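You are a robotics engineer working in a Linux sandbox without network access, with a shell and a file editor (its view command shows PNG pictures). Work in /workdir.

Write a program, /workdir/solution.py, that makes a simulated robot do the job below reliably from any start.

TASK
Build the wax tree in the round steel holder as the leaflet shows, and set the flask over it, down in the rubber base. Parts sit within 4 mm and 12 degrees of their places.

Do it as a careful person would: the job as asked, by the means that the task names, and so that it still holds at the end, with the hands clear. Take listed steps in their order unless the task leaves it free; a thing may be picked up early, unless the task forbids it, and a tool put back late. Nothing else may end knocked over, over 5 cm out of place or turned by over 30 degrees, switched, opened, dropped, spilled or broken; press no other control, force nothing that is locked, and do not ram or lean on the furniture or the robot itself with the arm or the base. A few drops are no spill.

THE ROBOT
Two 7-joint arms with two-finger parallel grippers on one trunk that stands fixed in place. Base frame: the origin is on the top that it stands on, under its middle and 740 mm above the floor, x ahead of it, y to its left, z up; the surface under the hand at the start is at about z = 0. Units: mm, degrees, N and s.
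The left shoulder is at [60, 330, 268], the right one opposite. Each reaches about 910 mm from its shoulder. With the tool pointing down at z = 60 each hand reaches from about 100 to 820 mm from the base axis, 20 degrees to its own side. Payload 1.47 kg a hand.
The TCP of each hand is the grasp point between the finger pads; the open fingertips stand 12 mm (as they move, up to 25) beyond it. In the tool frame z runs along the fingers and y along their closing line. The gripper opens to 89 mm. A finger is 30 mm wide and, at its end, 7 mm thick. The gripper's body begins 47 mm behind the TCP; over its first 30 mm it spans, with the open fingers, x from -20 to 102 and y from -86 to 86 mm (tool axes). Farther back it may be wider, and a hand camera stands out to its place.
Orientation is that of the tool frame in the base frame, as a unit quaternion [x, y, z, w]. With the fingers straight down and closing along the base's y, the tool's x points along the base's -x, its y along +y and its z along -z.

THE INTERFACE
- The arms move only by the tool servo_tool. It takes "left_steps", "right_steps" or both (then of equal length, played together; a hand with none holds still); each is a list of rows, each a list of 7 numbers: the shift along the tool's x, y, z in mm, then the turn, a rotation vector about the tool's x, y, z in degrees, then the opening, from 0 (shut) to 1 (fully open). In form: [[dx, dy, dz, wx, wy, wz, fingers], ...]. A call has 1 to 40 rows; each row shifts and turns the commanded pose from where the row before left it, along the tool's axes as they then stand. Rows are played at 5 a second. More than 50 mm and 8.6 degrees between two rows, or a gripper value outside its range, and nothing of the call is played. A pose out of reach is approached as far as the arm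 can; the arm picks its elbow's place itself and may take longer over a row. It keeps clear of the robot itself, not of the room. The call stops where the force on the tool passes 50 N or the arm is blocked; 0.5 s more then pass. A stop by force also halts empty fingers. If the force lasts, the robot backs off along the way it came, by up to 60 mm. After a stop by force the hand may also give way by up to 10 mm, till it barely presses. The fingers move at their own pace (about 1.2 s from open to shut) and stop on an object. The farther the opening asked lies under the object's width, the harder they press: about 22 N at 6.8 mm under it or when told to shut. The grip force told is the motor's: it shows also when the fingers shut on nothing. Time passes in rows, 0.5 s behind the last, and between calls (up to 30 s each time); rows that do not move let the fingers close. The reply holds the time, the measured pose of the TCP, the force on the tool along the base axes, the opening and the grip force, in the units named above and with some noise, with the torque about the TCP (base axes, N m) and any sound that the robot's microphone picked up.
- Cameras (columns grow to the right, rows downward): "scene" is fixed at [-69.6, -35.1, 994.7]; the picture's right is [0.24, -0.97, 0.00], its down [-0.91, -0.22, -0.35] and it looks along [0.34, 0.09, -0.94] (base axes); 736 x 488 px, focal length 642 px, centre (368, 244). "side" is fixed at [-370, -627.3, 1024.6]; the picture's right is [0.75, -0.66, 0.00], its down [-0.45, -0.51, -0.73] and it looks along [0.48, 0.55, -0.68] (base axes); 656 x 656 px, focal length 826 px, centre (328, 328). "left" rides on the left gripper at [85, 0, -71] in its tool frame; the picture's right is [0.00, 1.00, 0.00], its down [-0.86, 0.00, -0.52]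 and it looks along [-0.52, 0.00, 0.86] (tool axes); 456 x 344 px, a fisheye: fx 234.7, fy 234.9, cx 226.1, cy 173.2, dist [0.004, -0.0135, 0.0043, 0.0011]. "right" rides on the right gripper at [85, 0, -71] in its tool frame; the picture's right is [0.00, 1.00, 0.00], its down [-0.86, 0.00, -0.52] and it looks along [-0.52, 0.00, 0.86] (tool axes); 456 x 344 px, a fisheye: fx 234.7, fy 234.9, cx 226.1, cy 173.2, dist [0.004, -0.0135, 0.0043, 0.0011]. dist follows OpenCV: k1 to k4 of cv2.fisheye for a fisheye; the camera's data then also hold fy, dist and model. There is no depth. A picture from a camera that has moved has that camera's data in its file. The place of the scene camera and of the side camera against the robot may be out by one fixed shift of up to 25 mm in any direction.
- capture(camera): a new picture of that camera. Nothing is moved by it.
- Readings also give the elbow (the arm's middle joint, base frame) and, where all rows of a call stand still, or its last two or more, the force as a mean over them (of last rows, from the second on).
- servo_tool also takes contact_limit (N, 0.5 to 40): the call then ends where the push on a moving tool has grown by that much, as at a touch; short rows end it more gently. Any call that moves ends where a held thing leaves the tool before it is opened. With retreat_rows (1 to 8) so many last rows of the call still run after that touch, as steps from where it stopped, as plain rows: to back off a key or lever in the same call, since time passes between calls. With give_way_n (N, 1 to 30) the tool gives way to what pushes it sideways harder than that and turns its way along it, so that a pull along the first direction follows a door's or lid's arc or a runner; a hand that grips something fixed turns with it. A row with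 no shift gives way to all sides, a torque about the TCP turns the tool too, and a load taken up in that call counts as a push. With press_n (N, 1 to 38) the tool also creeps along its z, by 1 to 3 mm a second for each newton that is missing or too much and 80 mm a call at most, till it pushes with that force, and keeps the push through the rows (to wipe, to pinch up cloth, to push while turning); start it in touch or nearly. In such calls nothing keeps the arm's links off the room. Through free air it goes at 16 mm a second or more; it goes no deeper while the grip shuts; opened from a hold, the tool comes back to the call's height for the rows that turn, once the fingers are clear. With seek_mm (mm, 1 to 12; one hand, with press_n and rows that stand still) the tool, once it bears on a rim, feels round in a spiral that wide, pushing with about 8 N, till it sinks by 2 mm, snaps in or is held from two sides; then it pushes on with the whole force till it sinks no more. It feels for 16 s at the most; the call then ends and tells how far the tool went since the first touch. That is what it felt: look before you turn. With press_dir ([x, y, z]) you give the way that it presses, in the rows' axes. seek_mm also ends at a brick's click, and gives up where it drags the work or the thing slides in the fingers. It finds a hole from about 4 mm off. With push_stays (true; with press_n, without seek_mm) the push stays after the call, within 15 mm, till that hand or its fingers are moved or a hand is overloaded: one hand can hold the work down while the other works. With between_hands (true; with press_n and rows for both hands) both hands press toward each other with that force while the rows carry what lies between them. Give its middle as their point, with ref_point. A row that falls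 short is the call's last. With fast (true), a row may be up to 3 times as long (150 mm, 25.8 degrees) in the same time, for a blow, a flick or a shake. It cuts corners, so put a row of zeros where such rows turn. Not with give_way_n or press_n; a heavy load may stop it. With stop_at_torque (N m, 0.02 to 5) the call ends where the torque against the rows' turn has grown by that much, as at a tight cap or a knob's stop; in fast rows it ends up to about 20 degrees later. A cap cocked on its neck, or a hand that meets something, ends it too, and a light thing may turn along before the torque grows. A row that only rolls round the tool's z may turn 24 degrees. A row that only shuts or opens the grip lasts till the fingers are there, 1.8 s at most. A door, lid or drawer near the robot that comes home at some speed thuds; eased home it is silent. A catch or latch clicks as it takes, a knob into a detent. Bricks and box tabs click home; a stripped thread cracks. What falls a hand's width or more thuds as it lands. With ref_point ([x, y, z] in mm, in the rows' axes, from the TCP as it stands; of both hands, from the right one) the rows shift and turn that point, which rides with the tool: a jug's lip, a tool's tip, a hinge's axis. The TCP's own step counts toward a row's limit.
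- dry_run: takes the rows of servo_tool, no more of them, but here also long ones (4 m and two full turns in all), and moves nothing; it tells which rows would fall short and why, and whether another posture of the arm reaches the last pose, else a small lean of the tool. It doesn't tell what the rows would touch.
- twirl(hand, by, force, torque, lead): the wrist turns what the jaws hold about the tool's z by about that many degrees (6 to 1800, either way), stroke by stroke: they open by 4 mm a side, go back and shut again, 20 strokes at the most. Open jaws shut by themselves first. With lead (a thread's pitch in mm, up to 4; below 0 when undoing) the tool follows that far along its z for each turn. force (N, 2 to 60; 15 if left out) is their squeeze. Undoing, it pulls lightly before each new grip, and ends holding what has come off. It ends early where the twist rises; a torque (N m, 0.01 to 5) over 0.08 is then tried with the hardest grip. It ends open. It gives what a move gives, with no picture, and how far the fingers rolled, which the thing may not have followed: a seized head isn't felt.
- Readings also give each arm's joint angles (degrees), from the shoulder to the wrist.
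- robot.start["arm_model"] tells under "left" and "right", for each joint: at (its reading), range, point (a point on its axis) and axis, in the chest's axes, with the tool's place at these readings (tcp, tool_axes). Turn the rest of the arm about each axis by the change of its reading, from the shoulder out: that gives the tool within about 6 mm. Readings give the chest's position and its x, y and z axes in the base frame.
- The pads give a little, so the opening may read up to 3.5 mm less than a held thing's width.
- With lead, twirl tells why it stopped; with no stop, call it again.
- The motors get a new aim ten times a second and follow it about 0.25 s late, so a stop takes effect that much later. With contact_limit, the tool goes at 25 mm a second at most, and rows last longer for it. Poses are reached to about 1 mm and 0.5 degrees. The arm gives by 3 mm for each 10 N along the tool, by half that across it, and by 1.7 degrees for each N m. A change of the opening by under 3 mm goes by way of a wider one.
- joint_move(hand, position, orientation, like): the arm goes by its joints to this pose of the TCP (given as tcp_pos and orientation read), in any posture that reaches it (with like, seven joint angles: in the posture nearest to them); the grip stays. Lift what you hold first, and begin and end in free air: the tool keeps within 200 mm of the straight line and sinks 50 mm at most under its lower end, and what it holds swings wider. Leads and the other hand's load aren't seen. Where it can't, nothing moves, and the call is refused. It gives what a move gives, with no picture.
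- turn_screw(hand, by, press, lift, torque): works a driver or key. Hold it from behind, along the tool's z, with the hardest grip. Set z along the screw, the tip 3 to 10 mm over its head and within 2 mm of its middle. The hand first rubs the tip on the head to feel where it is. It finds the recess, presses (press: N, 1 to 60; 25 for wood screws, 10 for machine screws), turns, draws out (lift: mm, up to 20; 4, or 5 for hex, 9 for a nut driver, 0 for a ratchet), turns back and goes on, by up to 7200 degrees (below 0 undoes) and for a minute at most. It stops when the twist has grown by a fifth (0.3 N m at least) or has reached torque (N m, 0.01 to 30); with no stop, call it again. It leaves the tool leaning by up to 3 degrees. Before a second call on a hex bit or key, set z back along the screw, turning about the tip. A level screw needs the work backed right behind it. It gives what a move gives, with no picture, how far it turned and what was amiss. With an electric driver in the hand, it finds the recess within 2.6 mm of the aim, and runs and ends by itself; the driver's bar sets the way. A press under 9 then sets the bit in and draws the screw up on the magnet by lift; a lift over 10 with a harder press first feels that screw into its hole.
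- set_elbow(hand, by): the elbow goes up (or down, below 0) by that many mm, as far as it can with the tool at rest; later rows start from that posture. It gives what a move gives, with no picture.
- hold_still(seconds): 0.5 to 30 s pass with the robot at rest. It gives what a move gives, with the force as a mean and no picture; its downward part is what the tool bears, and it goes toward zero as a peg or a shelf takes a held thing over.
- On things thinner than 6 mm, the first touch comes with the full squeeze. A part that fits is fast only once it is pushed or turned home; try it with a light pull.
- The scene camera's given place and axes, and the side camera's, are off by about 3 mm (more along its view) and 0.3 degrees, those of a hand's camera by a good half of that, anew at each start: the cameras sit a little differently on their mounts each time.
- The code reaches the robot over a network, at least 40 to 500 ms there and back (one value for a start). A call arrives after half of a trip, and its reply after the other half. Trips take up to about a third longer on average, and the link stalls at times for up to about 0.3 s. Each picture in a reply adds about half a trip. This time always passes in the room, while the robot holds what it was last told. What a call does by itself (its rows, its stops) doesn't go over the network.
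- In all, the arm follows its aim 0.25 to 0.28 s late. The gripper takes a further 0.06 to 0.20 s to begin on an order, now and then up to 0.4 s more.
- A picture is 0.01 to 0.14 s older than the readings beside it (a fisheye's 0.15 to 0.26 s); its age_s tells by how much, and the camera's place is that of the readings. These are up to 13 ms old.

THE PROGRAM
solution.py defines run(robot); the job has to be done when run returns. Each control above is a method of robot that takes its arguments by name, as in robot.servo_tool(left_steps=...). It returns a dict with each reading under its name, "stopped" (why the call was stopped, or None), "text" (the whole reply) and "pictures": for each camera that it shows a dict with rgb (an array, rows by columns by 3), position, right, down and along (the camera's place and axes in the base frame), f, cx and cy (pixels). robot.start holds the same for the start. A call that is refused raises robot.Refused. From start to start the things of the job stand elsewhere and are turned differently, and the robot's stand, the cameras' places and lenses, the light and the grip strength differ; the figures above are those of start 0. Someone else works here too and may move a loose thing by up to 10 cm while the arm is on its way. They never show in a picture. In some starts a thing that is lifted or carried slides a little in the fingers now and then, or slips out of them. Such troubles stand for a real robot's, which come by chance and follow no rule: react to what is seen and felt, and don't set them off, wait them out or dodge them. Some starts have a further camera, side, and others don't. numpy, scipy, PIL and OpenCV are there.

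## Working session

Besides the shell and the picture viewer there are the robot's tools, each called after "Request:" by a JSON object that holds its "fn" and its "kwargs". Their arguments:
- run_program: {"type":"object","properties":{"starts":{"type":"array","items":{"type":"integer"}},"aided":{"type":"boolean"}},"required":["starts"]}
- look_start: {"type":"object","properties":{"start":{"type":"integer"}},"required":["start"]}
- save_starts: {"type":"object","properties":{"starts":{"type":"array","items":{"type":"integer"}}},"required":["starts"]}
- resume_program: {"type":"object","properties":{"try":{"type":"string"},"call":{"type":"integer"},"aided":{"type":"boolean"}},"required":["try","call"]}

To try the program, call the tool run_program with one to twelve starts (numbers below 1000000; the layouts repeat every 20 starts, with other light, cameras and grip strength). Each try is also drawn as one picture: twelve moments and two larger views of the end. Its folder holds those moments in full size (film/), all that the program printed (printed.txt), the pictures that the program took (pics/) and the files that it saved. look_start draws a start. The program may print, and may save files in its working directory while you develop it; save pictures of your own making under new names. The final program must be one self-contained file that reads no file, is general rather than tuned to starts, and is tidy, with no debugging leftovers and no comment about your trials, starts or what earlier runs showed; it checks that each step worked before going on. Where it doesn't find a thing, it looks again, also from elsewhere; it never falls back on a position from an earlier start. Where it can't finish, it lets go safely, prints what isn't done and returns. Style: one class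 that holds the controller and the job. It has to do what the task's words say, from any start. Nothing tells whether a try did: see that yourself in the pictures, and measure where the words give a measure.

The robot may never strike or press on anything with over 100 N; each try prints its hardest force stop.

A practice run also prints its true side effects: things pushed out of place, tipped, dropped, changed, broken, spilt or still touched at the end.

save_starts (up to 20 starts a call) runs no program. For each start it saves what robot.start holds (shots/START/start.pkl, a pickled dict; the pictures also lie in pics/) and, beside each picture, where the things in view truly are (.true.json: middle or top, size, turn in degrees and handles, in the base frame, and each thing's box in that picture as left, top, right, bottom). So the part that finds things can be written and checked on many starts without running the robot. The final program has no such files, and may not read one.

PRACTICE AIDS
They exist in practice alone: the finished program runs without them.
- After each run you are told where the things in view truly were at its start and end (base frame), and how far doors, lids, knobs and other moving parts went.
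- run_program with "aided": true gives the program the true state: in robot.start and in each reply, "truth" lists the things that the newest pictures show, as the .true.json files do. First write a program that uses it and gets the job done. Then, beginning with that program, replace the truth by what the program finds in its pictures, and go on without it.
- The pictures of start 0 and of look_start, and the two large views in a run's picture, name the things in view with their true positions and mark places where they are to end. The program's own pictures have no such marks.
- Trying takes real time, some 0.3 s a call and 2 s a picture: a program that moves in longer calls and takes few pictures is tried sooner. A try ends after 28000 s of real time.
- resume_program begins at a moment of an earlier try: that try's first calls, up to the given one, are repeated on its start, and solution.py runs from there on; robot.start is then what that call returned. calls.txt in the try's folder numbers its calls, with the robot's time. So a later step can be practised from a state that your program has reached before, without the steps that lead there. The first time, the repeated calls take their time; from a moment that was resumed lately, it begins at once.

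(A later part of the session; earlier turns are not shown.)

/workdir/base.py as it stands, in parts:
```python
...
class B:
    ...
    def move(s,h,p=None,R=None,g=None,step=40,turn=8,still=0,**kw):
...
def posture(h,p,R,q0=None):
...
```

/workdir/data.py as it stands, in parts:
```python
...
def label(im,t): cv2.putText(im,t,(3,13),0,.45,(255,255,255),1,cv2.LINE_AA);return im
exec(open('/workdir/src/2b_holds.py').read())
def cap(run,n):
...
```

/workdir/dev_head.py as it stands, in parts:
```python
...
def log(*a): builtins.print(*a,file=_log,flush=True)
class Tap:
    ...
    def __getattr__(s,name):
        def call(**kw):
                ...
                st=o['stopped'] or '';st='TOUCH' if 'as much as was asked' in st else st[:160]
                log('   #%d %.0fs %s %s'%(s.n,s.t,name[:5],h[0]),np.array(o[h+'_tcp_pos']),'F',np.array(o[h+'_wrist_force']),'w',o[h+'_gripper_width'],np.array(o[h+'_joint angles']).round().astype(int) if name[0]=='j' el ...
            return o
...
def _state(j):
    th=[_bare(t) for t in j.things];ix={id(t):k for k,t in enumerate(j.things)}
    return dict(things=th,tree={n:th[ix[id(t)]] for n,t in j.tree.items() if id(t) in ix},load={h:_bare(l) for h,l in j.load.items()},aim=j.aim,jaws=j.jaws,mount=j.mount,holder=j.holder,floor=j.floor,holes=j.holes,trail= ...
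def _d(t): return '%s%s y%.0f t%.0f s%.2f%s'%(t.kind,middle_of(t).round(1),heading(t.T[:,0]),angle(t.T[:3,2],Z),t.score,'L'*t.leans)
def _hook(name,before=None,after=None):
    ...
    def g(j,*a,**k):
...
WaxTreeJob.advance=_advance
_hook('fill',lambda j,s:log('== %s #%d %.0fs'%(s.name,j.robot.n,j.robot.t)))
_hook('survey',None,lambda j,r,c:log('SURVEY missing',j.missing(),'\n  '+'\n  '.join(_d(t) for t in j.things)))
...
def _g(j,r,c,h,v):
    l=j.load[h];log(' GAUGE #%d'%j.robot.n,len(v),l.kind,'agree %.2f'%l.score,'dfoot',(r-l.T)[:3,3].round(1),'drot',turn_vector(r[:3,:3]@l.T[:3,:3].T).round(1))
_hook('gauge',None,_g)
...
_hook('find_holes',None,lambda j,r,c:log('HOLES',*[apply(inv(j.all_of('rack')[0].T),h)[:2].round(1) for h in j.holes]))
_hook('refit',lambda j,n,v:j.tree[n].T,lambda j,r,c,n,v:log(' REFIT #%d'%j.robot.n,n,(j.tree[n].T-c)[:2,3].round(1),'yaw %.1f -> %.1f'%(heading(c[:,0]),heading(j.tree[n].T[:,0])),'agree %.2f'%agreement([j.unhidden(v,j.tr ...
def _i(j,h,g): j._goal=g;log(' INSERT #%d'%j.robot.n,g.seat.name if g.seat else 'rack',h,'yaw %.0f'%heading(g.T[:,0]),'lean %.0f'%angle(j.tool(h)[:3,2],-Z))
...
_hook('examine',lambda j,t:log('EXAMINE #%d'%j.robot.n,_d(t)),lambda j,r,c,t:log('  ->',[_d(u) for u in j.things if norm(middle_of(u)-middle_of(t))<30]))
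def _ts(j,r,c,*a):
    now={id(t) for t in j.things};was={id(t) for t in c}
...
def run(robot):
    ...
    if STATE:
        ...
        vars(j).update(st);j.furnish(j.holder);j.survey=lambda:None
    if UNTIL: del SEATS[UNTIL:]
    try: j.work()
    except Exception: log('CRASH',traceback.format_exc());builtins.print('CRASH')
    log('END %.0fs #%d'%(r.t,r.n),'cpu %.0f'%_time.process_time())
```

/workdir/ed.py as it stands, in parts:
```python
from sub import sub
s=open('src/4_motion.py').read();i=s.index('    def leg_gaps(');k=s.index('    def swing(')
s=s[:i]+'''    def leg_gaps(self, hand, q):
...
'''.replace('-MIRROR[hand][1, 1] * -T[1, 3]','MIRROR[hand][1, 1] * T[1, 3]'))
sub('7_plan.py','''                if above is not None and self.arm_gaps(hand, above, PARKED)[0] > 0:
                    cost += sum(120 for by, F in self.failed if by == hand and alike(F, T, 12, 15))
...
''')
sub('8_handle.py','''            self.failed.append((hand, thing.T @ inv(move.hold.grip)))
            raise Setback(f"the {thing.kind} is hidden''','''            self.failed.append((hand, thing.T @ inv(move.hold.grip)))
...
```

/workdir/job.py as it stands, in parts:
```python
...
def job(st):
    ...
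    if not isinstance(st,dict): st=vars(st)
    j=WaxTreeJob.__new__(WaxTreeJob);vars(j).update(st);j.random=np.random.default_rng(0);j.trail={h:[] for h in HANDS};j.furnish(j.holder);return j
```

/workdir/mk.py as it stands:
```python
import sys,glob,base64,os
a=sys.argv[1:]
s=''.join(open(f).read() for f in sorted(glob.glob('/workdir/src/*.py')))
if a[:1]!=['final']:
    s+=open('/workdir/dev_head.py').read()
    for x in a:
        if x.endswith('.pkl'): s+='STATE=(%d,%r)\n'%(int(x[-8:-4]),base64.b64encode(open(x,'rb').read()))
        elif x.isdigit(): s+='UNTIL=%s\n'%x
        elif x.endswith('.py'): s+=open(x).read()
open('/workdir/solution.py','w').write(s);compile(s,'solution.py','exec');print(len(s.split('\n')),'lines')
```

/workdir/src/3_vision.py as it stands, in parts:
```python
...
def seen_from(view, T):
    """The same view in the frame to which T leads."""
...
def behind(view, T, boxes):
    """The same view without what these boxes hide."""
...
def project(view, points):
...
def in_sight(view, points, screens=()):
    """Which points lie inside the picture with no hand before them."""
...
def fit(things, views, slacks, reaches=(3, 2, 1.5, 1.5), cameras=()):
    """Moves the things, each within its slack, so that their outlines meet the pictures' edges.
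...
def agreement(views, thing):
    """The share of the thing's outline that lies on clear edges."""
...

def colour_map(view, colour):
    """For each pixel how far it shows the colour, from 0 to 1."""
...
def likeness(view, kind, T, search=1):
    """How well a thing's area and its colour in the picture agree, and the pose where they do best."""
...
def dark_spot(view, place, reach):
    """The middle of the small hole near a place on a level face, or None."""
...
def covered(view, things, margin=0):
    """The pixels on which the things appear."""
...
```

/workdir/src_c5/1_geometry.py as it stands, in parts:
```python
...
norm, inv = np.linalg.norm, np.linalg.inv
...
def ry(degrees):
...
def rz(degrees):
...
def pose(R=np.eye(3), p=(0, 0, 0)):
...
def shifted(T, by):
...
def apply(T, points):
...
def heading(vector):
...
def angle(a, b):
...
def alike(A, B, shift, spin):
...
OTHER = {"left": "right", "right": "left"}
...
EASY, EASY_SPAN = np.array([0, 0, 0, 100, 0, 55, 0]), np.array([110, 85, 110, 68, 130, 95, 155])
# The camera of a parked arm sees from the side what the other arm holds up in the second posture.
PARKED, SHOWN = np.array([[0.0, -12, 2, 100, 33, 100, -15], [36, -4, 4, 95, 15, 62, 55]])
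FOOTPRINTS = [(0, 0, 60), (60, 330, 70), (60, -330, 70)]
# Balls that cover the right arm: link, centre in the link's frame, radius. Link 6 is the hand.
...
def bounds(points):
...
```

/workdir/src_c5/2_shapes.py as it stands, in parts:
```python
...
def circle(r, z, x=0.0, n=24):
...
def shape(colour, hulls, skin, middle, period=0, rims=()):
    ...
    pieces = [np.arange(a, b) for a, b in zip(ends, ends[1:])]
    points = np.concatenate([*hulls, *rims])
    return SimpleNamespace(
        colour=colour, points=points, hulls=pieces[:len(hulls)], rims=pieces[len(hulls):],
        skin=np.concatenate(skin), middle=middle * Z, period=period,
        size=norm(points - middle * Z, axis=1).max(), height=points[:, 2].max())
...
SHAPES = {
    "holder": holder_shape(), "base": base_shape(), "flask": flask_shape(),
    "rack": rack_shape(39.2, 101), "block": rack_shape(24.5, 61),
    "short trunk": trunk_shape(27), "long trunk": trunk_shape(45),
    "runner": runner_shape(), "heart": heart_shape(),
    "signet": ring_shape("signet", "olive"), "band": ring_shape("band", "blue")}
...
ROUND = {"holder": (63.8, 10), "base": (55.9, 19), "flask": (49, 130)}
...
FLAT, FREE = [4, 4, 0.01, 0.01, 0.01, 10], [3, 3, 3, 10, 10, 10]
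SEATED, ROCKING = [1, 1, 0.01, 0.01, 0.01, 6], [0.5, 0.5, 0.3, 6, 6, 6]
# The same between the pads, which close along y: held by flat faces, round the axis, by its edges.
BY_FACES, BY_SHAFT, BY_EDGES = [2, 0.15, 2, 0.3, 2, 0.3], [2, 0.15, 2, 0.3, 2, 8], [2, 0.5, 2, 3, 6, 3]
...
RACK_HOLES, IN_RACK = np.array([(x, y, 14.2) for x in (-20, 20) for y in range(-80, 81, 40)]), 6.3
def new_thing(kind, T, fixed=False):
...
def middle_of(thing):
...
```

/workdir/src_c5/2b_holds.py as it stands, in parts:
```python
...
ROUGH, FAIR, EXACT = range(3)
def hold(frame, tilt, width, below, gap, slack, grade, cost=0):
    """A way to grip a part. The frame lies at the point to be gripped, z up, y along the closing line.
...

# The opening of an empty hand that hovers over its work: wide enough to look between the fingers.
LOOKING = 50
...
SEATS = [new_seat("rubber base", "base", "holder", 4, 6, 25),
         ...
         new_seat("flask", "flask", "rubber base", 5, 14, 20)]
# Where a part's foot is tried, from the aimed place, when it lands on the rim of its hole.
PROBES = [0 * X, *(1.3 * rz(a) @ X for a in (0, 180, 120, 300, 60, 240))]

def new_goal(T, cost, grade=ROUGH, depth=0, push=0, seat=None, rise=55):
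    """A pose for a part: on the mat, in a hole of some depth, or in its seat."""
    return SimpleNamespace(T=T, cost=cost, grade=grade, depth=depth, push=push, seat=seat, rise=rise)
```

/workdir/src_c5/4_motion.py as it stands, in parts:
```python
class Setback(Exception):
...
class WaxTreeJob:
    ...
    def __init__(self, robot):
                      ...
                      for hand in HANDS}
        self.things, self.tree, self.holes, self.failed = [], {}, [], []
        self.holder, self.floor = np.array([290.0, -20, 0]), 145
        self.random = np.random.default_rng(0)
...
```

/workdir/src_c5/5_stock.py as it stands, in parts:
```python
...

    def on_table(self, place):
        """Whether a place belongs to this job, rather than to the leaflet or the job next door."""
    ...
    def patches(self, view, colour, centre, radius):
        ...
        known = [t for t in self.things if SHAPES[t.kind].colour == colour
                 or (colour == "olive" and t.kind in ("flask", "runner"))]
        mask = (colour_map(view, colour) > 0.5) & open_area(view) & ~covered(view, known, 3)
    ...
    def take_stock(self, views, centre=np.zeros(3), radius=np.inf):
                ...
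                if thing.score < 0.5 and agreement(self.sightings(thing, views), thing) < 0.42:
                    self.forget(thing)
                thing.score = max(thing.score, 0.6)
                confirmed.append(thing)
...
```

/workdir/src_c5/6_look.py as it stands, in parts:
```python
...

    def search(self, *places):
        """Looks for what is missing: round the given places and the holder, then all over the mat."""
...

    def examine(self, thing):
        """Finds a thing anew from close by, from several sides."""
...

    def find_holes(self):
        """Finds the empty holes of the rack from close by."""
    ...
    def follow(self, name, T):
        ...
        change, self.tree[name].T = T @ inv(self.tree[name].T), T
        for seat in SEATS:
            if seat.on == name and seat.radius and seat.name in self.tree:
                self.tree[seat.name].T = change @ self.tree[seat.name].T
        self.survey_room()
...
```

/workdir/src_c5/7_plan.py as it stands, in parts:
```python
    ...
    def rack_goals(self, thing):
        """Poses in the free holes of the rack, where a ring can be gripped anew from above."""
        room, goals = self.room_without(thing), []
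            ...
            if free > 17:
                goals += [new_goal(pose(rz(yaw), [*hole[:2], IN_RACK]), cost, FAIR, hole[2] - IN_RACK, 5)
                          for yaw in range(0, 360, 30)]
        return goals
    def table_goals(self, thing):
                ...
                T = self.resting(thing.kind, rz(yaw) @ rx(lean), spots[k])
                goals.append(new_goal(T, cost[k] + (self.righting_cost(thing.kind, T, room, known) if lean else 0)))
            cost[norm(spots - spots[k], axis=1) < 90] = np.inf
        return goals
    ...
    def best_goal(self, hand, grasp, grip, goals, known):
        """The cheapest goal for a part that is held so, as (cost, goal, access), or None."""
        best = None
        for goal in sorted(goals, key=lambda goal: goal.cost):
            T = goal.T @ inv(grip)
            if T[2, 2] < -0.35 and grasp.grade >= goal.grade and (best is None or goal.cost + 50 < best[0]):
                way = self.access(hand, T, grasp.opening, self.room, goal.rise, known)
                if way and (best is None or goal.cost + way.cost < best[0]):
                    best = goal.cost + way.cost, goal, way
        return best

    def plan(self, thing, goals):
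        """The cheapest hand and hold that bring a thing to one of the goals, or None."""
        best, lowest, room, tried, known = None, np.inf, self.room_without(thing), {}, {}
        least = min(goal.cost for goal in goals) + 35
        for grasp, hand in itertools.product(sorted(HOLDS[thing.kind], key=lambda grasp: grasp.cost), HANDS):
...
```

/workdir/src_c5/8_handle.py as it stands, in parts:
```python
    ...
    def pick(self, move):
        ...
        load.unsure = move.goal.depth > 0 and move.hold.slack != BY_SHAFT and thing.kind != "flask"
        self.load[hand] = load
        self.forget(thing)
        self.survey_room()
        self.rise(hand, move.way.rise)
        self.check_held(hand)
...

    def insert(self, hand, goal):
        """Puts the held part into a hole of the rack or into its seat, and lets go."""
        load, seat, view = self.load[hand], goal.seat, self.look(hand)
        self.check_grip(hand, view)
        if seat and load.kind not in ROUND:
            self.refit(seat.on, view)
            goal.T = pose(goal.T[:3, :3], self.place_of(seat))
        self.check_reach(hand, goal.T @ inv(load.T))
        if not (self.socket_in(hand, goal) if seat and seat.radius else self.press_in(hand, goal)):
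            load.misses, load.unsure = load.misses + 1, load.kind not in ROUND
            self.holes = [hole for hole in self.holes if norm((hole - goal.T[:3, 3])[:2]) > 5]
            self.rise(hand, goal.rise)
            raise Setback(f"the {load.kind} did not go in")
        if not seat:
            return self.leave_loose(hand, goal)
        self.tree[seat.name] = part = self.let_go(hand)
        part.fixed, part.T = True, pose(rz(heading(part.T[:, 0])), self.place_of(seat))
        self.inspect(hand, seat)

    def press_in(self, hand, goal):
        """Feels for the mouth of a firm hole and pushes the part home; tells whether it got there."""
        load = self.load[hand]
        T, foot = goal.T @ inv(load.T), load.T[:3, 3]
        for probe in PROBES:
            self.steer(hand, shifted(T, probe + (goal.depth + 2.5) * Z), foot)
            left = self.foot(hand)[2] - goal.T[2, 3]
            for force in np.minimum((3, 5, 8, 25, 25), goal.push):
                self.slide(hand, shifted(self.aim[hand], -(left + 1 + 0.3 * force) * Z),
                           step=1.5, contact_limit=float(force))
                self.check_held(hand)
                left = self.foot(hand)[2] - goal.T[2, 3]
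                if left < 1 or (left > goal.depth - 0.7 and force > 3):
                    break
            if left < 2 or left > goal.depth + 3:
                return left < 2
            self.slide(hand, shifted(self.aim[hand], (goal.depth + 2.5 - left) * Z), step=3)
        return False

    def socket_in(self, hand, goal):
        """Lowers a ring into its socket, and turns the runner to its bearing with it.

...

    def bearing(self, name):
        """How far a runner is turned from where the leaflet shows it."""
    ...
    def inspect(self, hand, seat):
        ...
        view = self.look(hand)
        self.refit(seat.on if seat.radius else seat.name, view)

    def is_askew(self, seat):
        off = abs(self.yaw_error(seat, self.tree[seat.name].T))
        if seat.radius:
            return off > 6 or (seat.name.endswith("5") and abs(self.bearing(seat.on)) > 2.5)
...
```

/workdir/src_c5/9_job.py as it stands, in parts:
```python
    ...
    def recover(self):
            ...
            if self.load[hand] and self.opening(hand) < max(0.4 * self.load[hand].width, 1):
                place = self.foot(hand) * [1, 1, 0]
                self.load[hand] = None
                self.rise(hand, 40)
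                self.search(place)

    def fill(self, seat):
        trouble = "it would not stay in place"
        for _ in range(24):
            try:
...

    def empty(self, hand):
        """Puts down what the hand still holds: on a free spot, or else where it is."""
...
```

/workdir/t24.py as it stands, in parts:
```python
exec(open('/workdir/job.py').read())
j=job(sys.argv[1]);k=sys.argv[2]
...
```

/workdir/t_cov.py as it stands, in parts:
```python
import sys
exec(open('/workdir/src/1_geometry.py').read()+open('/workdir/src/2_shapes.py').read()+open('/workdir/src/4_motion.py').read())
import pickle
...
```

View /workdir/v/l.png

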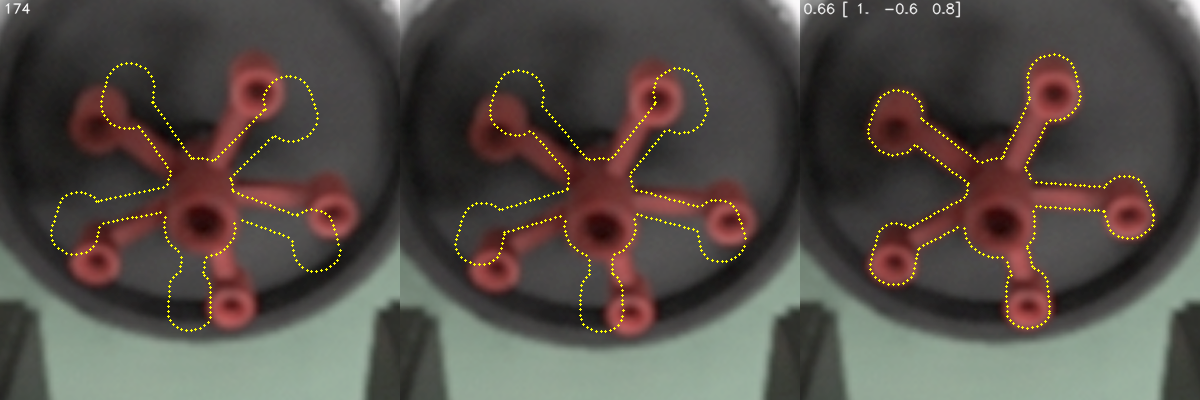

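```bash
cd /workdir; python - <<'E'
from sub import sub
# --- geometry: two show postures
sub('1_geometry.py','''# The camera of a parked arm sees from the side what the other arm holds up in the second posture.
PARKED, SHOWN = np.array([[0.0, -12, 2, 100, 33, 100, -15], [36, -4, 4, 95, 15, 62, 55]])
''','''# The camera of a parked arm sees what the other arm holds up: along the closing line, and across it.
PARKED = np.array([0.0, -12, 2, 100, 33, 100, -15])
SHOWN = np.array([[36.0, -4, 4, 95, 15, 62, 55], [36, -4, 4, 95, 15, 62, 145]])
''')
# --- shapes: screens
sub('2_shapes.py','''    points = np.concatenate([*hulls, *rims])
    return SimpleNamespace(
        colour=colour, points=points,''','''    points = np.concatenate([*hulls, *rims])
    boxes = np.concatenate([bounds(np.concatenate(part)) for part in (hulls[:-1], hulls[-1:]) if part])
    return SimpleNamespace(
        colour=colour, points=points, boxes=boxes + [[-1], [1]],''')
sub('2_shapes.py','''SEATED, ROCKING = [1, 1, 0.01, 0.01, 0.01, 6], [0.5, 0.5, 0.3, 6, 6, 6]''','''SEATED, ROCKING = [1, 1, 0.01, 0.01, 0.01, 6], [1, 1, 0.3, 6, 6, 6]''')
sub('2b_holds.py','''def new_goal(T, cost, grade=ROUGH, depth=0, push=0, seat=None, rise=55):
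    """A pose for a part: on the mat, in a hole of some depth, or in its seat."""
    return SimpleNamespace(T=T, cost=cost, grade=grade, depth=depth, push=push, seat=seat, rise=rise)
''','''def new_goal(T, cost, grade=ROUGH, depth=0, push=0, seat=None, rise=55):
    """A pose for a part: on the mat, in a hole of some depth, or in its seat."""
    outward = rz(seat.yaw) @ X if seat and seat.radius else 0 * X
    return SimpleNamespace(T=T, cost=cost, grade=grade, depth=depth, push=push, seat=seat, rise=rise,
                           outward=outward)
''')
sub('2b_holds.py','''# Where a part's foot is tried''','''# After each stage the tree is checked, since the next one closes it in.
STAGES = SEATS[:8], SEATS[8:-1], SEATS[-1:]
# Where a part's foot is tried''')
# --- vision: multi-start
sub('3_vision.py','''def colour_map(view, colour):''','''def best_fit(kind, starts, views, slack):
    """The pose that the views give a thing; the later starting poses serve where the first fits badly."""
    trials = []
    for T in starts:
        trial = new_thing(kind, T)
        fit([trial], views, [slack], (4, 3, 2, 1.5, 1.5))
        trials.append((agreement(views, trial) - 0.1 * bool(trials), trial.T))
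        if trials[0][0] > 0.5:
            break
    return max(trials, key=lambda trial: trial[0])[1]


def turns_of(thing):
    """Starting poses for a fit: a runner may have spun on its axis."""
    return [thing.T @ pose(rz(a)) for a in (0, 12, -12, 24, -24, 36)[:6 if thing.kind == "runner" else 1]]


def colour_map(view, colour):''')
# --- state
sub('4_motion.py','''        self.things, self.tree, self.holes, self.failed = [], {}, [], []
''','''        self.things, self.tree, self.holes, self.lost = [], {}, [], {}
        self.failed, self.awkward = [], []
''')
sub('5_stock.py','''(colour == "olive" and t.kind in ("flask", "runner"))]''','''(colour == "olive" and t.kind in ("flask", "runner", "base", "band"))]''')
sub('5_stock.py','''                    self.forget(thing)
                thing.score''','''                    self.give_up(thing)
                thing.score''')
sub('5_stock.py','''    def on_table(self, place):''','''    def give_up(self, thing):
        """Notes that a thing is no longer where it was."""
        self.forget(thing)
        self.tree = {name: part for name, part in self.tree.items() if part is not thing}
        self.lost[thing.kind] = middle_of(thing) * [1, 1, 0]

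    def on_table(self, place):''')
s=open('/workdir/src/6_look.py').read()
a=s.index('    def search(self, *places):');b=s.index('    def examine(self')
s=s[:a]+'''    def search(self):
        """Looks for what is missing: where it was last, round the holder, then all over the mat."""
        last = [self.lost[kind] for kind in self.missing() if kind in self.lost]
        spots = [(place, 3, 230) for place in (*last, self.holder + 20 * Z)]
        spots += [(np.array([x, y, 0.0]), 1, 260)
                  for y, x in itertools.product((20, 200, 380, 500, -160, -300), (420, 260, 110))]
        for place, count, distance in spots:
            if self.missing():
                known = list(self.things)
                self.take_stock(self.look_round(place, count, distance), place, 250)
                for thing in [t for t in self.loose() if t.score < 0.85 and all(t is not k for k in known)]:
                    self.examine(thing)

'''+s[b:]
a=s.index('    def find_holes(self):')
s=s[:a]+'''    def spots_of(self, holes, view, reach):
        """Where the view shows those of the rack's holes that nothing hides, by their number."""
        view = self.unhidden(view, self.all_of("rack")[0], ())
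        clear = ~covered(view, [thing for thing in self.things if thing.kind != "rack"], 6)
        spots = {k: dark_spot(view, hole, reach) for k, hole in enumerate(holes)
                 if in_sight(view, hole + circle(6, 0, n=6)).all()
                 and clear[tuple(project(view, hole).astype(int)[::-1])]}
        return {k: spot for k, spot in spots.items() if spot is not None}

    def find_holes(self):
        """Finds the empty holes of the rack from close by."""
        for rack in self.all_of("rack"):
            views = self.look_round(middle_of(rack), 2, 210)
            self.settle(rack, views)
            found, self.holes = [self.spots_of(apply(rack.T, RACK_HOLES), view, 7) for view in views], []
            for k in range(len(RACK_HOLES)):
                spots = [spots[k] for spots in found if k in spots]
                if spots and np.ptp(spots, axis=0).max() < 2.5:
                    self.holes.append(np.mean(spots, axis=0))
            rack.fixed = len(self.holes) > 0

    def rack_shift(self, place, view):
        """How far the loose rack has shifted, as the holes close to a place show it."""
        holes = [hole for hole in self.holes if norm((hole - place)[:2]) < 50]
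        shifts = [spot - holes[k] for k, spot in self.spots_of(holes, view, 3.5).items()]
        return np.mean(shifts, axis=0) if shifts else 0 * X

    def unhidden(self, view, part, others):
        """The view without what the held part and the higher of the other parts hide of this one."""
        for other in others:
            if other.T[2, 3] > part.T[2, 3] + 1 and other.kind != "runner":
                view = behind(view, other.T, SHAPES[other.kind].boxes)
        for hand, load in self.load.items():
            if load:
                view = behind(view, self.tool(hand) @ load.T, SHAPES[load.kind].boxes)
        return view

    def refit(self, name, *views):
        """Follows a part of the tree that has shifted or turned."""
        part = self.tree[name]
        views = [self.unhidden(view, part, self.tree.values()) for view in views]
        self.follow(name, best_fit(part.kind, turns_of(part), views, SEATED))

    def follow(self, name, T):
        """Notes a new pose for a part of the tree and the rings on it."""
        change, self.tree[name].T = T @ inv(self.tree[name].T), T
        for seat in SEATS:
            if seat.on == name and seat.radius and seat.name in self.tree:
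                self.tree[seat.name].T = change @ self.tree[seat.name].T
        self.survey_room()

    def lean_of(self, name, view):
        """How far a runner is tipped on its pin."""
        trial = new_thing("runner", self.tree[name].T)
        fit([trial], [self.unhidden(view, trial, self.tree.values())], [ROCKING], (5, 4, 3, 2, 1.5))
        return angle(trial.T[:3, 2], Z)

    def confirm(self, seat, views):
        """Whether the views show a part in its seat; if not, it counts as lost."""
        part = self.tree[seat.name]
        if max(likeness(view, part.kind, part.T, 4)[0] for view in views) < 0.6:
            self.give_up(part)
        return seat.name in self.tree

    def gauge(self, hand, views):
        """The held part's pose in the tool frame, from views in that frame; one view keeps its height."""
        load = self.load[hand]
        frame = pose(ry(heading(load.T[[2, 0], 2])))
        starts, slack = turns_of(load), load.hold.slack * np.array([1, 1, 0.01, 1, 1, 1])
        if len(views) > 1:
            contact, slack = load.hold.contact, load.hold.slack
            starts += [pose(ry(pivot), contact + shift) @ shifted(load.T, -contact) for pivot, shift in
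                       itertools.product((0, 12, -12), (0 * X, 4 * X, -4 * X, 4 * Z, -4 * Z))][1:]
        return frame @ best_fit(load.kind, inv(frame) @ starts, [seen_from(v, inv(frame)) for v in views], slack)

    def show(self, hand):
        """Measures the grip with both cameras; a part held by its edges is shown from two sides."""
        load, views = self.load[hand], []
        self.park(OTHER[hand])
        for q in SHOWN[:2 if load.hold.slack == BY_EDGES else 1]:
            self.travel(hand, q)
            self.check_held(hand)
            views += [seen_from(view, inv(self.tool(hand))) for view in (self.look(hand), self.view(OTHER[hand]))]
        load.T, load.unsure = shifted(self.gauge(hand, views), GAUGE_OFFSET), False

    def check_grip(self, hand, view):
        """Makes sure by the hand's own camera that the part has not slid in the fingers."""
        load, eye = self.load[hand], self.mount[hand][:3, 3]
        T = self.gauge(hand, [seen_from(view, inv(self.tool(hand)))])
        points = np.outer([1, load.hold.slack == BY_EDGES], SHAPES[load.kind].middle)
        slid = max(np.radians(angle(a - eye, b - eye)) * norm(a - eye)
                   for a, b in zip(apply(T, points), apply(load.T, points)))
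        self.slid = slid
        if slid > 1.3 and load.kind not in ROUND and load.misses < 1:
            load.unsure, load.misses = True, load.misses + 0.5
            raise Setback(f"the {load.kind} has slid in the fingers")
        if load.hold.slack == BY_SHAFT:
            load.T = T
'''
open('/workdir/src/6_look.py','w').write(s)
sub('2b_holds.py','''# The opening of an empty hand''','''# Seen from the side, a held part appears this much farther from the hand's own camera than it is.
GAUGE_OFFSET = np.array([0.3, 0, -0.45])
# The opening of an empty hand''')
# --- plan
sub('7_plan.py','''                goals += [new_goal(pose(rz(yaw), [*hole[:2], IN_RACK]), cost, FAIR, hole[2] - IN_RACK, 5)
''','''                goals += [new_goal(pose(rz(yaw), hole - 5.2 * Z), cost, FAIR, 5.2, 3)
''')
sub('7_plan.py','''        """Poses in the free holes of the rack, where a ring can be gripped anew from above."""''','''        """Poses well down in the free holes of the rack, where a ring can be gripped anew from above."""''')
sub('7_plan.py','''                goals.append(new_goal(T, cost[k] + (self.righting_cost(thing.kind, T, room, known) if lean else 0)))
''','''                extra = self.righting_cost(thing.kind, T, room, known) if lean else 0
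                goals.append(new_goal(T, cost[k] + extra + 200 * any(alike(T, A, 30, 25) for A in self.awkward)))
''')
sub('7_plan.py','''        """The cheapest goal for a part that is held so, as (cost, goal, access), or None."""
        best = None
        for goal in sorted(goals, key=lambda goal: goal.cost):
            T = goal.T @ inv(grip)
            if T[2, 2] < -0.35 and grasp.grade >= goal.grade and (best is None or goal.cost + 50 < best[0]):
                way = self.access(hand, T, grasp.opening, self.room, goal.rise, known)
                if way and (best is None or goal.cost + way.cost < best[0]):
                    best = goal.cost + way.cost, goal, way
        return best
''','''        """The cheapest goal for a part that is held so, as (cost, goal, access), or None.

        At a socket the camera should be over the runner.
        """
        best = None
        for goal in sorted(goals, key=lambda goal: goal.cost):
            T = goal.T @ inv(grip)
            cost = goal.cost + 150 * (T[:3, 0] @ goal.outward > 0)
            if T[2, 2] < -0.35 and grasp.grade >= goal.grade and (best is None or cost + 50 < best[0]):
                way = self.access(hand, T, grasp.opening, self.room, goal.rise, known)
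                if way and (best is None or cost + way.cost < best[0]):
                    best = cost + way.cost, goal, way
        return best
''')
# --- handle
sub('8_handle.py','''        self.load[hand] = load
        self.forget(thing)
''','''        self.load[hand] = load
        self.awkward += [thing.T] * (move.goal.depth == 0)
        self.forget(thing)
''')
s=open('/workdir/src/8_handle.py').read()
a=s.index('    def insert(self, hand, goal):');b=s.index('    def bearing(self, name):')
s=s[:a]+'''    def insert(self, hand, goal):
        """Puts the held part into a hole of the rack or into its seat, and lets go."""
        load, seat, view = self.load[hand], goal.seat, self.look(hand)
        self.check_grip(hand, view)
        if not seat:
            goal.T = shifted(goal.T, self.rack_shift(goal.T[:3, 3], view))
        elif load.kind not in ROUND:
            self.refit(seat.on, view)
            goal.T = pose(goal.T[:3, :3], self.place_of(seat))
        self.check_reach(hand, goal.T @ inv(load.T))
        if not (self.socket_in(hand, goal) if seat and seat.radius else self.press_in(hand, goal)):
            load.misses, load.unsure = load.misses + 1, load.kind not in ROUND
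            self.holes = [hole for hole in self.holes if norm((hole - goal.T[:3, 3])[:2]) > 5]
            self.rise(hand, goal.rise)
            raise Setback(f"the {load.kind} did not go in")
        if not seat:
            return self.leave_loose(hand, goal)
        self.tree[seat.name] = part = self.let_go(hand)
        part.fixed, part.T = True, pose(rz(heading(part.T[:, 0])), self.place_of(seat))
        self.inspect(hand, seat)

    def press_in(self, hand, goal):
        """Feels for the mouth of a firm hole and pushes the part home; tells whether it got there."""
        load = self.load[hand]
        T, foot = goal.T @ inv(load.T), load.T[:3, 3]
        for probe in PROBES:
            self.steer(hand, shifted(T, probe + (goal.depth + 2.5) * Z), foot)
            left = self.foot(hand)[2] - goal.T[2, 3]
            for k, force in enumerate(np.minimum((3, 5, 8, 25, 25), goal.push)):
                self.slide(hand, shifted(self.aim[hand], -(left + 0.5 + 0.3 * force) * Z),
                           step=0.2 * force, contact_limit=float(force))
                self.check_held(hand)
                left = self.foot(hand)[2] - goal.T[2, 3]
                if left < 1 or (left > goal.depth - 0.7 and k > 0):
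                    break
            if left < 2 or left > goal.depth + 3:
                return left < 2
            self.slide(hand, shifted(self.aim[hand], (goal.depth + 2.5 - left) * Z), step=3)
        return False

    def socket_in(self, hand, goal):
        """Lowers a ring into its socket, and turns the runner to its bearing with it.

        The runner is too light to be felt: a stem that lands on the rim tips it instead. On the
        outer rim that brings the hole under the stem, so the aim is a little outside the middle.
        """
        load, seat = self.load[hand], goal.seat
        T, foot, runner = goal.T @ inv(load.T), load.T[:3, 3], self.tree[seat.on]
        for outside in (0.7, 1.5, 0):
            if self.steer(hand, shifted(T, outside * goal.outward + (seat.depth + 1.5) * Z), foot):
                return False
            self.slide(hand, shifted(self.aim[hand], (goal.T[2, 3] + 3 - self.foot(hand)[2]) * Z), step=1)
            if self.lean_of(seat.on, self.look(hand)) < 4.5:
                break
            self.slide(hand, shifted(self.aim[hand], (seat.depth - 1) * Z), step=1)
        else:
            return False
        self.follow(seat.on, pose(rz(heading(runner.T[:, 0]) - self.bearing(seat.on)), runner.T[:3, 3]))
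        self.slide(hand, shifted(self.aim[hand], self.place_of(seat) + 0.5 * Z - self.foot(hand)), step=1)
        self.check_held(hand)
        return True

'''+s[b:]
open('/workdir/src/8_handle.py','w').write(s)
sub('8_handle.py','''        self.refit(seat.on if seat.radius else seat.name, view)

    def is_askew''','''        self.refit(seat.on if seat.radius else seat.name, view)
        if not self.confirm(seat, [view]):
            raise Setback(f"the {seat.name} is not in its place")

    def is_askew''')
# --- job
sub('9_job.py','''                place = self.foot(hand) * [1, 1, 0]
                self.load[hand] = None
                self.rise(hand, 40)
                self.search(place)
''','''                self.lost[self.load[hand].kind] = self.foot(hand) * [1, 1, 0]
                self.load[hand] = None
                self.rise(hand, 40)
                self.search()
''')
sub('9_job.py','''        for _ in range(24):''','''        for _ in range(32):''')
sub('9_job.py','''    def empty(self, hand):''','''    def review(self, stage):
        """Checks the top parts of a stage from several sides; tells whether all are as they should be."""
        seats = [seat for seat in stage if seat.radius or seat.kind in ("heart", "flask")]
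        views = self.look_round(self.place_of(seats[0]) * Z + self.holder + 20 * Z, 3, 170 + 90 * (len(seats) < 2))
        if not views:
            return True
        self.refit(seats[0].on if seats[0].radius else seats[0].name, *views)
        for seat in seats:
            if self.confirm(seat, views) and seat.yaw is not None:
                part = self.tree[seat.name]
                T = best_fit(part.kind, [part.T], views, ROCKING)
                part.T = pose(rz(heading(T[:, 0])), part.T[:3, 3])
        return all(seat.name in self.tree and not self.is_askew(seat) for seat in seats)

    def build(self, stage):
        for checked in (False, False, True):
            for seat in stage:
                self.fill(seat)
            if checked or self.review(stage):
                return

    def empty(self, hand):''')
sub('9_job.py','''            for seat in SEATS:
                self.fill(seat)
''','''            for stage in STAGES:
                self.build(stage)
''')
E
python - <<'E'
s=open('/workdir/dev_head.py').read()
s=s.replace("np.array(o[h+'_joint angles']).round().astype(int) if name[0]=='j' else","(str(np.array(o[h+'_joint angles']).round().astype(int))+(' !DEV like %s'%np.array(kw['like']).round().astype(int) if abs(np.array(kw['like'])-o[h+'_joint angles']).max()>15 else '')) if name[0]=='j' else")
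s=s.replace("failed=j.failed,","failed=j.failed,lost=j.lost,awkward=j.awkward,")
s=s.replace("'agree %.2f'%l.score,","'agree %.2f'%agreement(v,new_thing(l.kind,r)),")
s=s.replace("_hook('refit',lambda j,n,v:j.tree[n].T,lambda j,r,c,n,v:","_hook('refit',lambda j,n,*v:j.tree[n].T,lambda j,r,c,n,*v:").replace("agreement([j.unhidden(v,j.tree[n])],j.tree[n])","agreement([j.unhidden(u,j.tree[n],j.tree.values()) for u in v],j.tree[n])")
s=s.replace("def _ts(j","""_hook('rack_shift',None,lambda j,r,c,*a:log(' RACKSHIFT',r))
_hook('confirm',lambda j,s,V:log(' CONFIRM #%d'%j.robot.n,s.name,['%.2f'%likeness(v,s.kind,j.tree[s.name].T,4)[0] for v in V]))
_hook('review',None,lambda j,r,c,st:log('REVIEW #%d'%j.robot.n,r,[(s.name,round(j.yaw_error(s,j.tree[s.name].T))) for s in st if s.name in j.tree and s.yaw is not None]))
def _ts(j""")
s=s.replace("    if UNTIL: del SEATS[UNTIL:]\n","    if UNTIL:\n        for g in STAGES: g[:]=[x for x in g if any(x is y for y in SEATS[:UNTIL])]\n        j.review=lambda st:True\n")
s=s.replace("_hook('fill',lambda j,s:log(","_hook('fill',lambda j,s:(s.name not in j.tree) and log(")
open('/workdir/dev_head.py','w').write(s)
s=open('/workdir/job.py').read()
s=s.replace("j=WaxTreeJob.__new__(WaxTreeJob);","j=WaxTreeJob.__new__(WaxTreeJob);j.lost={};j.awkward=[];")
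open('/workdir/job.py','w').write(s)
E
sed -i 's/|HOLES}/|HOLES|REVIEW|!DEV}/' lg.sh
python mk.py; python -m pyflakes solution.py 2>&1 | head; OMP_NUM_THREADS=1 python t24.py runs/017_start1/state0421.pkl signet | tail -20 | grep "lean 45"
```

```text
1967 lines
python3.13: No module named pyflakes
tilt 40 lean 45 x -0.71 left pick 67 [60, 21, 12] [(18, -90, 224), (35, 150, 184), (39, 150, 224), (40, 150, 145)]
tilt 40 lean 45 x -0.71 right pick 87 [60, 21, 8] [(68, -90, 224), (68, 150, 106), (80, 150, 145), (83, 150, 66)]
tilt 40 lean 45 x 0.71 left pick 9 [60, 23, 13] [(67, 150, 184), (71, 120, 184), (71, 150, 224), (76, -90, 224)]
tilt 40 lean 45 x 0.71 right pick 102 [60, 23, 10] [(66, 150, 106), (76, -90, 224), (80, 150, 145), (81, 150, 66)]
```

```bash
cd /workdir; python - <<'E'
s=open('/workdir/dev_head.py').read()
a=s.index("    if UNTIL:\n");b=s.index("    try: j.work()")
s=s[:a]+"""    if UNTIL:
        global STAGES
        full=[len(g) for g in STAGES];STAGES=[g for g in ([x for x in g if any(x is y for y in SEATS[:UNTIL])] for g in STAGES) if g]
        rv=j.review;j.review=lambda st:len(st)!=full[[g[0] is st[0] for g in STAGES].index(True)] or rv(st)
"""+s[b:]
open('/workdir/dev_head.py','w').write(s)
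E
ls runs/017_start14/state056*; python mk.py runs/017_start14/state0563.pkl 8
```

```text
runs/017_start14/state0563.pkl
1970 lines
```

Request:
{"fn": "resume_program", "kwargs": {"try": "017_start14", "call": 563, "aided": true}}

```text
start 14: the program ran to its end; ended at 1062 s after 106 calls; force stops 0; side effects: none; picture: runs/018_start14/film.png
truly, at the start (base frame, mm): rubber sprue base middle [492.0, -322.0, 10.0], turned 8.0 degrees; short wax trunk middle [127.0, -74.0, 14.0], turned -51.0 degrees; wax runner middle [442.0, -164.0, 9.0], turned 82.0 degrees; green signet pattern middle [210.0, 43.0, 4.0], turned 4.0 degrees; green signet pattern middle [251.0, 7.0, 4.0], turned 133.0 degrees; green signet pattern middle [172.0, -175.0, 4.0], turned 21.0 degrees; green signet pattern middle [459.0, 43.0, 4.0], turned 60.0 degrees; green signet pattern middle [502.0, -104.0, 4.0], turned -109.0 degrees; long wax trunk middle [448.0, 183.0, 23.0], turned -72.0 degrees; wax runner middle [262.0, -254.0, 9.0], turned -170.0 degrees; blue band pattern middle [299.0, 265.0, 25.0], turned 8.0 degrees; blue band pattern middle [305.0, 225.0, 25.0], turned 8.0 degrees; blue band pattern middle [310.0, 186.0, 25.0], turned 8.0 degrees; blue band pattern middle [316.0, 146.0, 25.0], turned 8.0 degrees; blue band pattern middle [322.0, 107.0, 25.0], turned 8.0 degrees; purple heart pattern middle [172.0, 92.0, 18.0], turned 25.0 degrees
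truly, at the end (base frame, mm): rubber sprue base middle [338.0, -70.0, 14.0], turned 8.0 degrees; short wax trunk middle [338.0, -70.0, 26.0], turned -51.0 degrees; wax runner middle [337.0, -68.0, 41.0], turned -163.0 degrees; green signet pattern middle [362.0, -90.0, 55.0], turned -34.0 degrees; green signet pattern middle [362.0, -56.0, 55.0], turned 39.0 degrees; green signet pattern middle [328.0, -45.0, 55.0], turned 112.0 degrees; green signet pattern middle [329.0, -98.0, 55.0], turned 71.0 degrees; green signet pattern middle [309.0, -72.0, 55.0], turned -178.0 degrees; long wax trunk middle [448.0, 183.0, 23.0], turned -72.0 degrees; wax runner middle [262.0, -254.0, 9.0], turned -170.0 degrees; blue band pattern middle [299.0, 266.0, 25.0], turned 8.0 degrees; blue band pattern middle [304.0, 226.0, 25.0], turned 8.0 degrees; blue band pattern middle [310.0, 186.0, 25.0], turned 8.0 degrees; blue band pattern middle [315.0, 147.0, 25.0], turned 8.0 degrees; blue band pattern middle [320.0, 107.0, 25.0], turned 8.0 degrees; purple heart pattern middle [172.0, 92.0, 18.0], turned 25.0 degrees
```

```bash
cd /workdir; grep -v -E "joint|capture" runs/018_start14/log.txt | cut -c1-150
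```

```text
== signet 5 #563 0s
PICK #563 left signet[464.1  37.9   4.2] y63 t85 s0.94 tilt 40 cost 36 hold 40 aside
   #569 889s servo l [460.3  40.2  84.8] F [ 0.2  0.4 -0.5] w 29.7 L  
   #570 892s servo l [461.8  41.6  49.8] F [-0.6  0.6 -0.4] w 29.7 L4  
   #571 894s servo l [461.7  41.9  30.8] F [ 0.8 -0.3 -0.4] w 29.7 L3  
   #572 895s servo l [461.7  42.   30.7] F [-0.8  1.2 -0.2] w 22.8 L  
   #573 897s servo l [461.5  41.8  84.5] F [0.  0.2 0. ] w 22.8 L  
 got w 22.8 (23.2) signet[465.5  39.5   4.2] y62 t85 s0.91
   #577 913s servo l [220.1  19.7  43. ] F [-0.2 -0.1 -0.3] w 22.8 L3  
   #578 916s servo l [220.4  19.7  30.7] F [-0.5  0.4  1.3] w 22.8 L2.5 TOUCH 
 LETGO foot [220.5  42.1   1.9] off [ 0.5  0.2 -0. ]
   #579 917s servo l [220.3  19.7  30.6] F [-0.5  0.2  0.7] w 29.0 L  
   #580 919s servo l [219.9  20.2  85.4] F [-1.3  0.4  0.4] w 29.0 L  
   #581 920s servo l [220.   20.2  85.2] F [-1.3 -0.7  0.7] w 50.0 L  
PICK #583 left signet[220.6  15.    4.2] y-3 t85 s0.95 tilt 40 cost 44 hold 30 rack
   #590 935s servo l [220.6  10.3  84.9] F [-0.8 -0.8  0.1] w 28.8 L  
   #591 938s servo l [220.4  10.6  49.7] F [-0.6 -0.1  0.1] w 28.8 L4  
   #592 940s servo l [220.3  11.1  30. ] F [ 0.5 -0.7  0. ] w 28.8 L3  
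   #593 942s servo l [220.2  11.2  30.1] F [ 0.  -0.4 -0.3] w 22.7 L  
   #594 944s servo l [220.6  11.3  85.3] F [ 0.6 -0.4 -0.3] w 22.7 L  
 got w 22.7 (23.2) signet[220.6  15.4   4.2] y-2 t85 s0.98
 GAUGE #603 4 signet agree 0.66 dfoot [-0.3 -0.4  0.6] drot [ 1.3 -0.1 -0.4]
 INSERT #604 rack left yaw 150 lean 45
 GAUGE #606 1 signet agree 0.67 dfoot [-1.7 -1.  -1.8] drot [ 0.4 -4.7  2.1]
 slid 0.31
 RACKSHIFT [-0.5  1.5  0. ]
   #608 964s servo l [263.4 120.3  50.3] F [-0.6  0.1 -0.7] w 22.7 L4  
   #609 966s servo l [262.3 119.6  46. ] F [-0.7  1.   0.2] w 22.7 L3.0 TOUCH 
   #610 968s servo l [262.3 119.7  46. ] F [-0.4 -0.1  0.2] w 22.7 L3.0 TOUCH 
   #611 969s servo l [262.3 119.7  46. ] F [0.6 0.  1.1] w 22.7 L3.0 TOUCH 
   #612 971s servo l [262.3 119.6  46. ] F [-0.8  0.   0. ] w 22.7 L3.0 TOUCH 
   #613 972s servo l [262.3 119.5  46. ] F [ 0.1 -0.2  0.2] w 22.7 L3.0 TOUCH 
   #614 973s servo l [263.7 119.6  49.4] F [0.2 0.4 0.3] w 22.7 L  
   #615 974s servo l [264.9 120.   49.3] F [0.8 0.2 0.5] w 22.7 L4  
   #616 975s servo l [264.7 120.   49.3] F [ 0.   0.4 -0.2] w 22.7 L  
   #617 977s servo l [264.3 121.   47.8] F [-0.3  0.4 -0.6] w 22.7 L3.0 TOUCH 
   #618 979s servo l [264.3 121.   47.8] F [-0.3 -0.4  0.1] w 22.7 L3.0 TOUCH 
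   #619 980s servo l [264.3 121.   49.8] F [-0.6  0.2  0.9] w 22.7 L  
   #620 981s servo l [261.9 120.1  50. ] F [ 0.4 -0.4 -0.3] w 22.7 L4  
   #621 983s servo l [262.4 120.   45.8] F [-0.1 -0.7  0.3] w 22.7 L3.0 TOUCH 
   #622 984s servo l [262.4 119.9  45.7] F [-0.3 -0.3  0.5] w 22.7 L3.0 TOUCH 
   #623 987s servo l [262.  120.2  42.2] F [0.1 1.1 2.2] w 22.7 L3.0  
 LETGO foot [275.3 142.1   8.8] off [-0.8 -0.1 -0.2]
   #624 988s servo l [261.7 120.2  41.9] F [-0.5  0.6  2.8] w 28.7 L  
   #625 990s servo l [261.8 120.4  97.1] F [ 0.  -0.4  0. ] w 28.7 L  
   #626 992s servo l [261.8 120.5  96.9] F [0.3 0.2 0. ] w 50.2 L  
PICK #628 right signet[275.4 142.   33.3] y149 t0 s0.90 tilt 0 cost 34 hold 0 seat
   #634 1006s servo r [276.  141.7 117.7] F [ 0.7  0.3 -0.9] w 15.4 L  
   #635 1008s servo r [275.5 141.4  82.5] F [0.4 0.6 0.5] w 15.4 L4  
   #636 1010s servo r [275.7 141.7  63.1] F [-0.4 -0.8  0.4] w 15.4 L3  
   #637 1012s servo r [275.6 141.6  63. ] F [ 0.5  1.  -0.2] w 10.7 L  
   #638 1014s servo r [275.6 141.6 118. ] F [-0.2  1.   0.2] w 10.7 L  
 got w 10.7 (10.5) signet[275.3 141.7  33.3] y149 t0 s0.85
 GAUGE #643 2 signet agree 0.66 dfoot [0.1 0.  0.6] drot [ 0.   0.1 -0. ]
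 INSERT #644 signet 5 right yaw 72 lean 0
 GAUGE #646 1 signet agree 0.50 dfoot [-0.5 -0.  -0. ] drot [-0.1 -1.1  0. ]
 slid 0.39
 REFIT #646 lower runner [-0.5 -0.6] yaw 176.2 -> 176.1 agree 0.52
   #648 1028s servo r [326.1 -99.5 102.2] F [ 0.9  0.  -0.2] w 10.7 L4  
   #649 1030s servo r [325.8 -98.7 101.6] F [ 0.6  0.5 -0.7] w 10.7 L  
   #650 1032s servo r [326.1 -99.5  94.6] F [0.  0.  0.6] w 10.7 L  
 LEAN #652 1.6
   #653 1035s servo r [328.4 -98.9  92.2] F [-0.6 -0.1  0. ] w 10.7 L  
 LETGO foot [329.  -98.4  35.4] off [ 2.5 -0.7  0.3]
   #654 1036s servo r [328.4 -98.9  92.2] F [-0.3 -0.3  0.4] w 15.1 L  
   #655 1038s servo r [327.2 -98.5 147.1] F [-0.2 -1.4 -0.6] w 15.1 L  
   #656 1040s servo r [327.4 -98.3 147.4] F [ 0.1 -0.1 -0.5] w 50.5 L  
 REFIT #658 lower runner [ 0.  -0.8] yaw 180.0 -> 179.1 agree 0.49
 CONFIRM #658 signet 5 ['0.87']
   #660 1046s servo r [331.7 -79.4 149.8] F [0.3 0.1 0.2] w 88.6 L  
 REFIT #668 lower runner [0.3 0.6] yaw 179.1 -> 179.5 agree 0.51
 CONFIRM #668 signet 1 ['0.78', '0.84', '0.80']
 CONFIRM #668 signet 2 ['0.85', '0.61', '0.85']
 CONFIRM #668 signet 3 ['0.89', '0.93', '0.94']
 CONFIRM #668 signet 4 ['0.82', '0.34', '0.89']
 CONFIRM #668 signet 5 ['0.90', '0.88', '0.87']
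REVIEW #668 True [('lower runner', -1), ('signet 1', 5), ('signet 2', 3), ('signet 3', 1), ('signet 4', 2), ('signet 5', 0)]
END 1062s #669 cpu 33
```

```bash
cd /workdir; python - <<'E'
from sub import sub
sub('7_plan.py','cost, FAIR, 5.2, 3)','cost, FAIR, 5.2, 5)')
sub('8_handle.py','''                if left < 1 or (left > goal.depth - 0.7 and k > 0):''','''                if left < 1 or (left > goal.depth - 0.7 and (k > 0 or not goal.seat)):''')
E
python mk.py
```

```text
1968 lines
```

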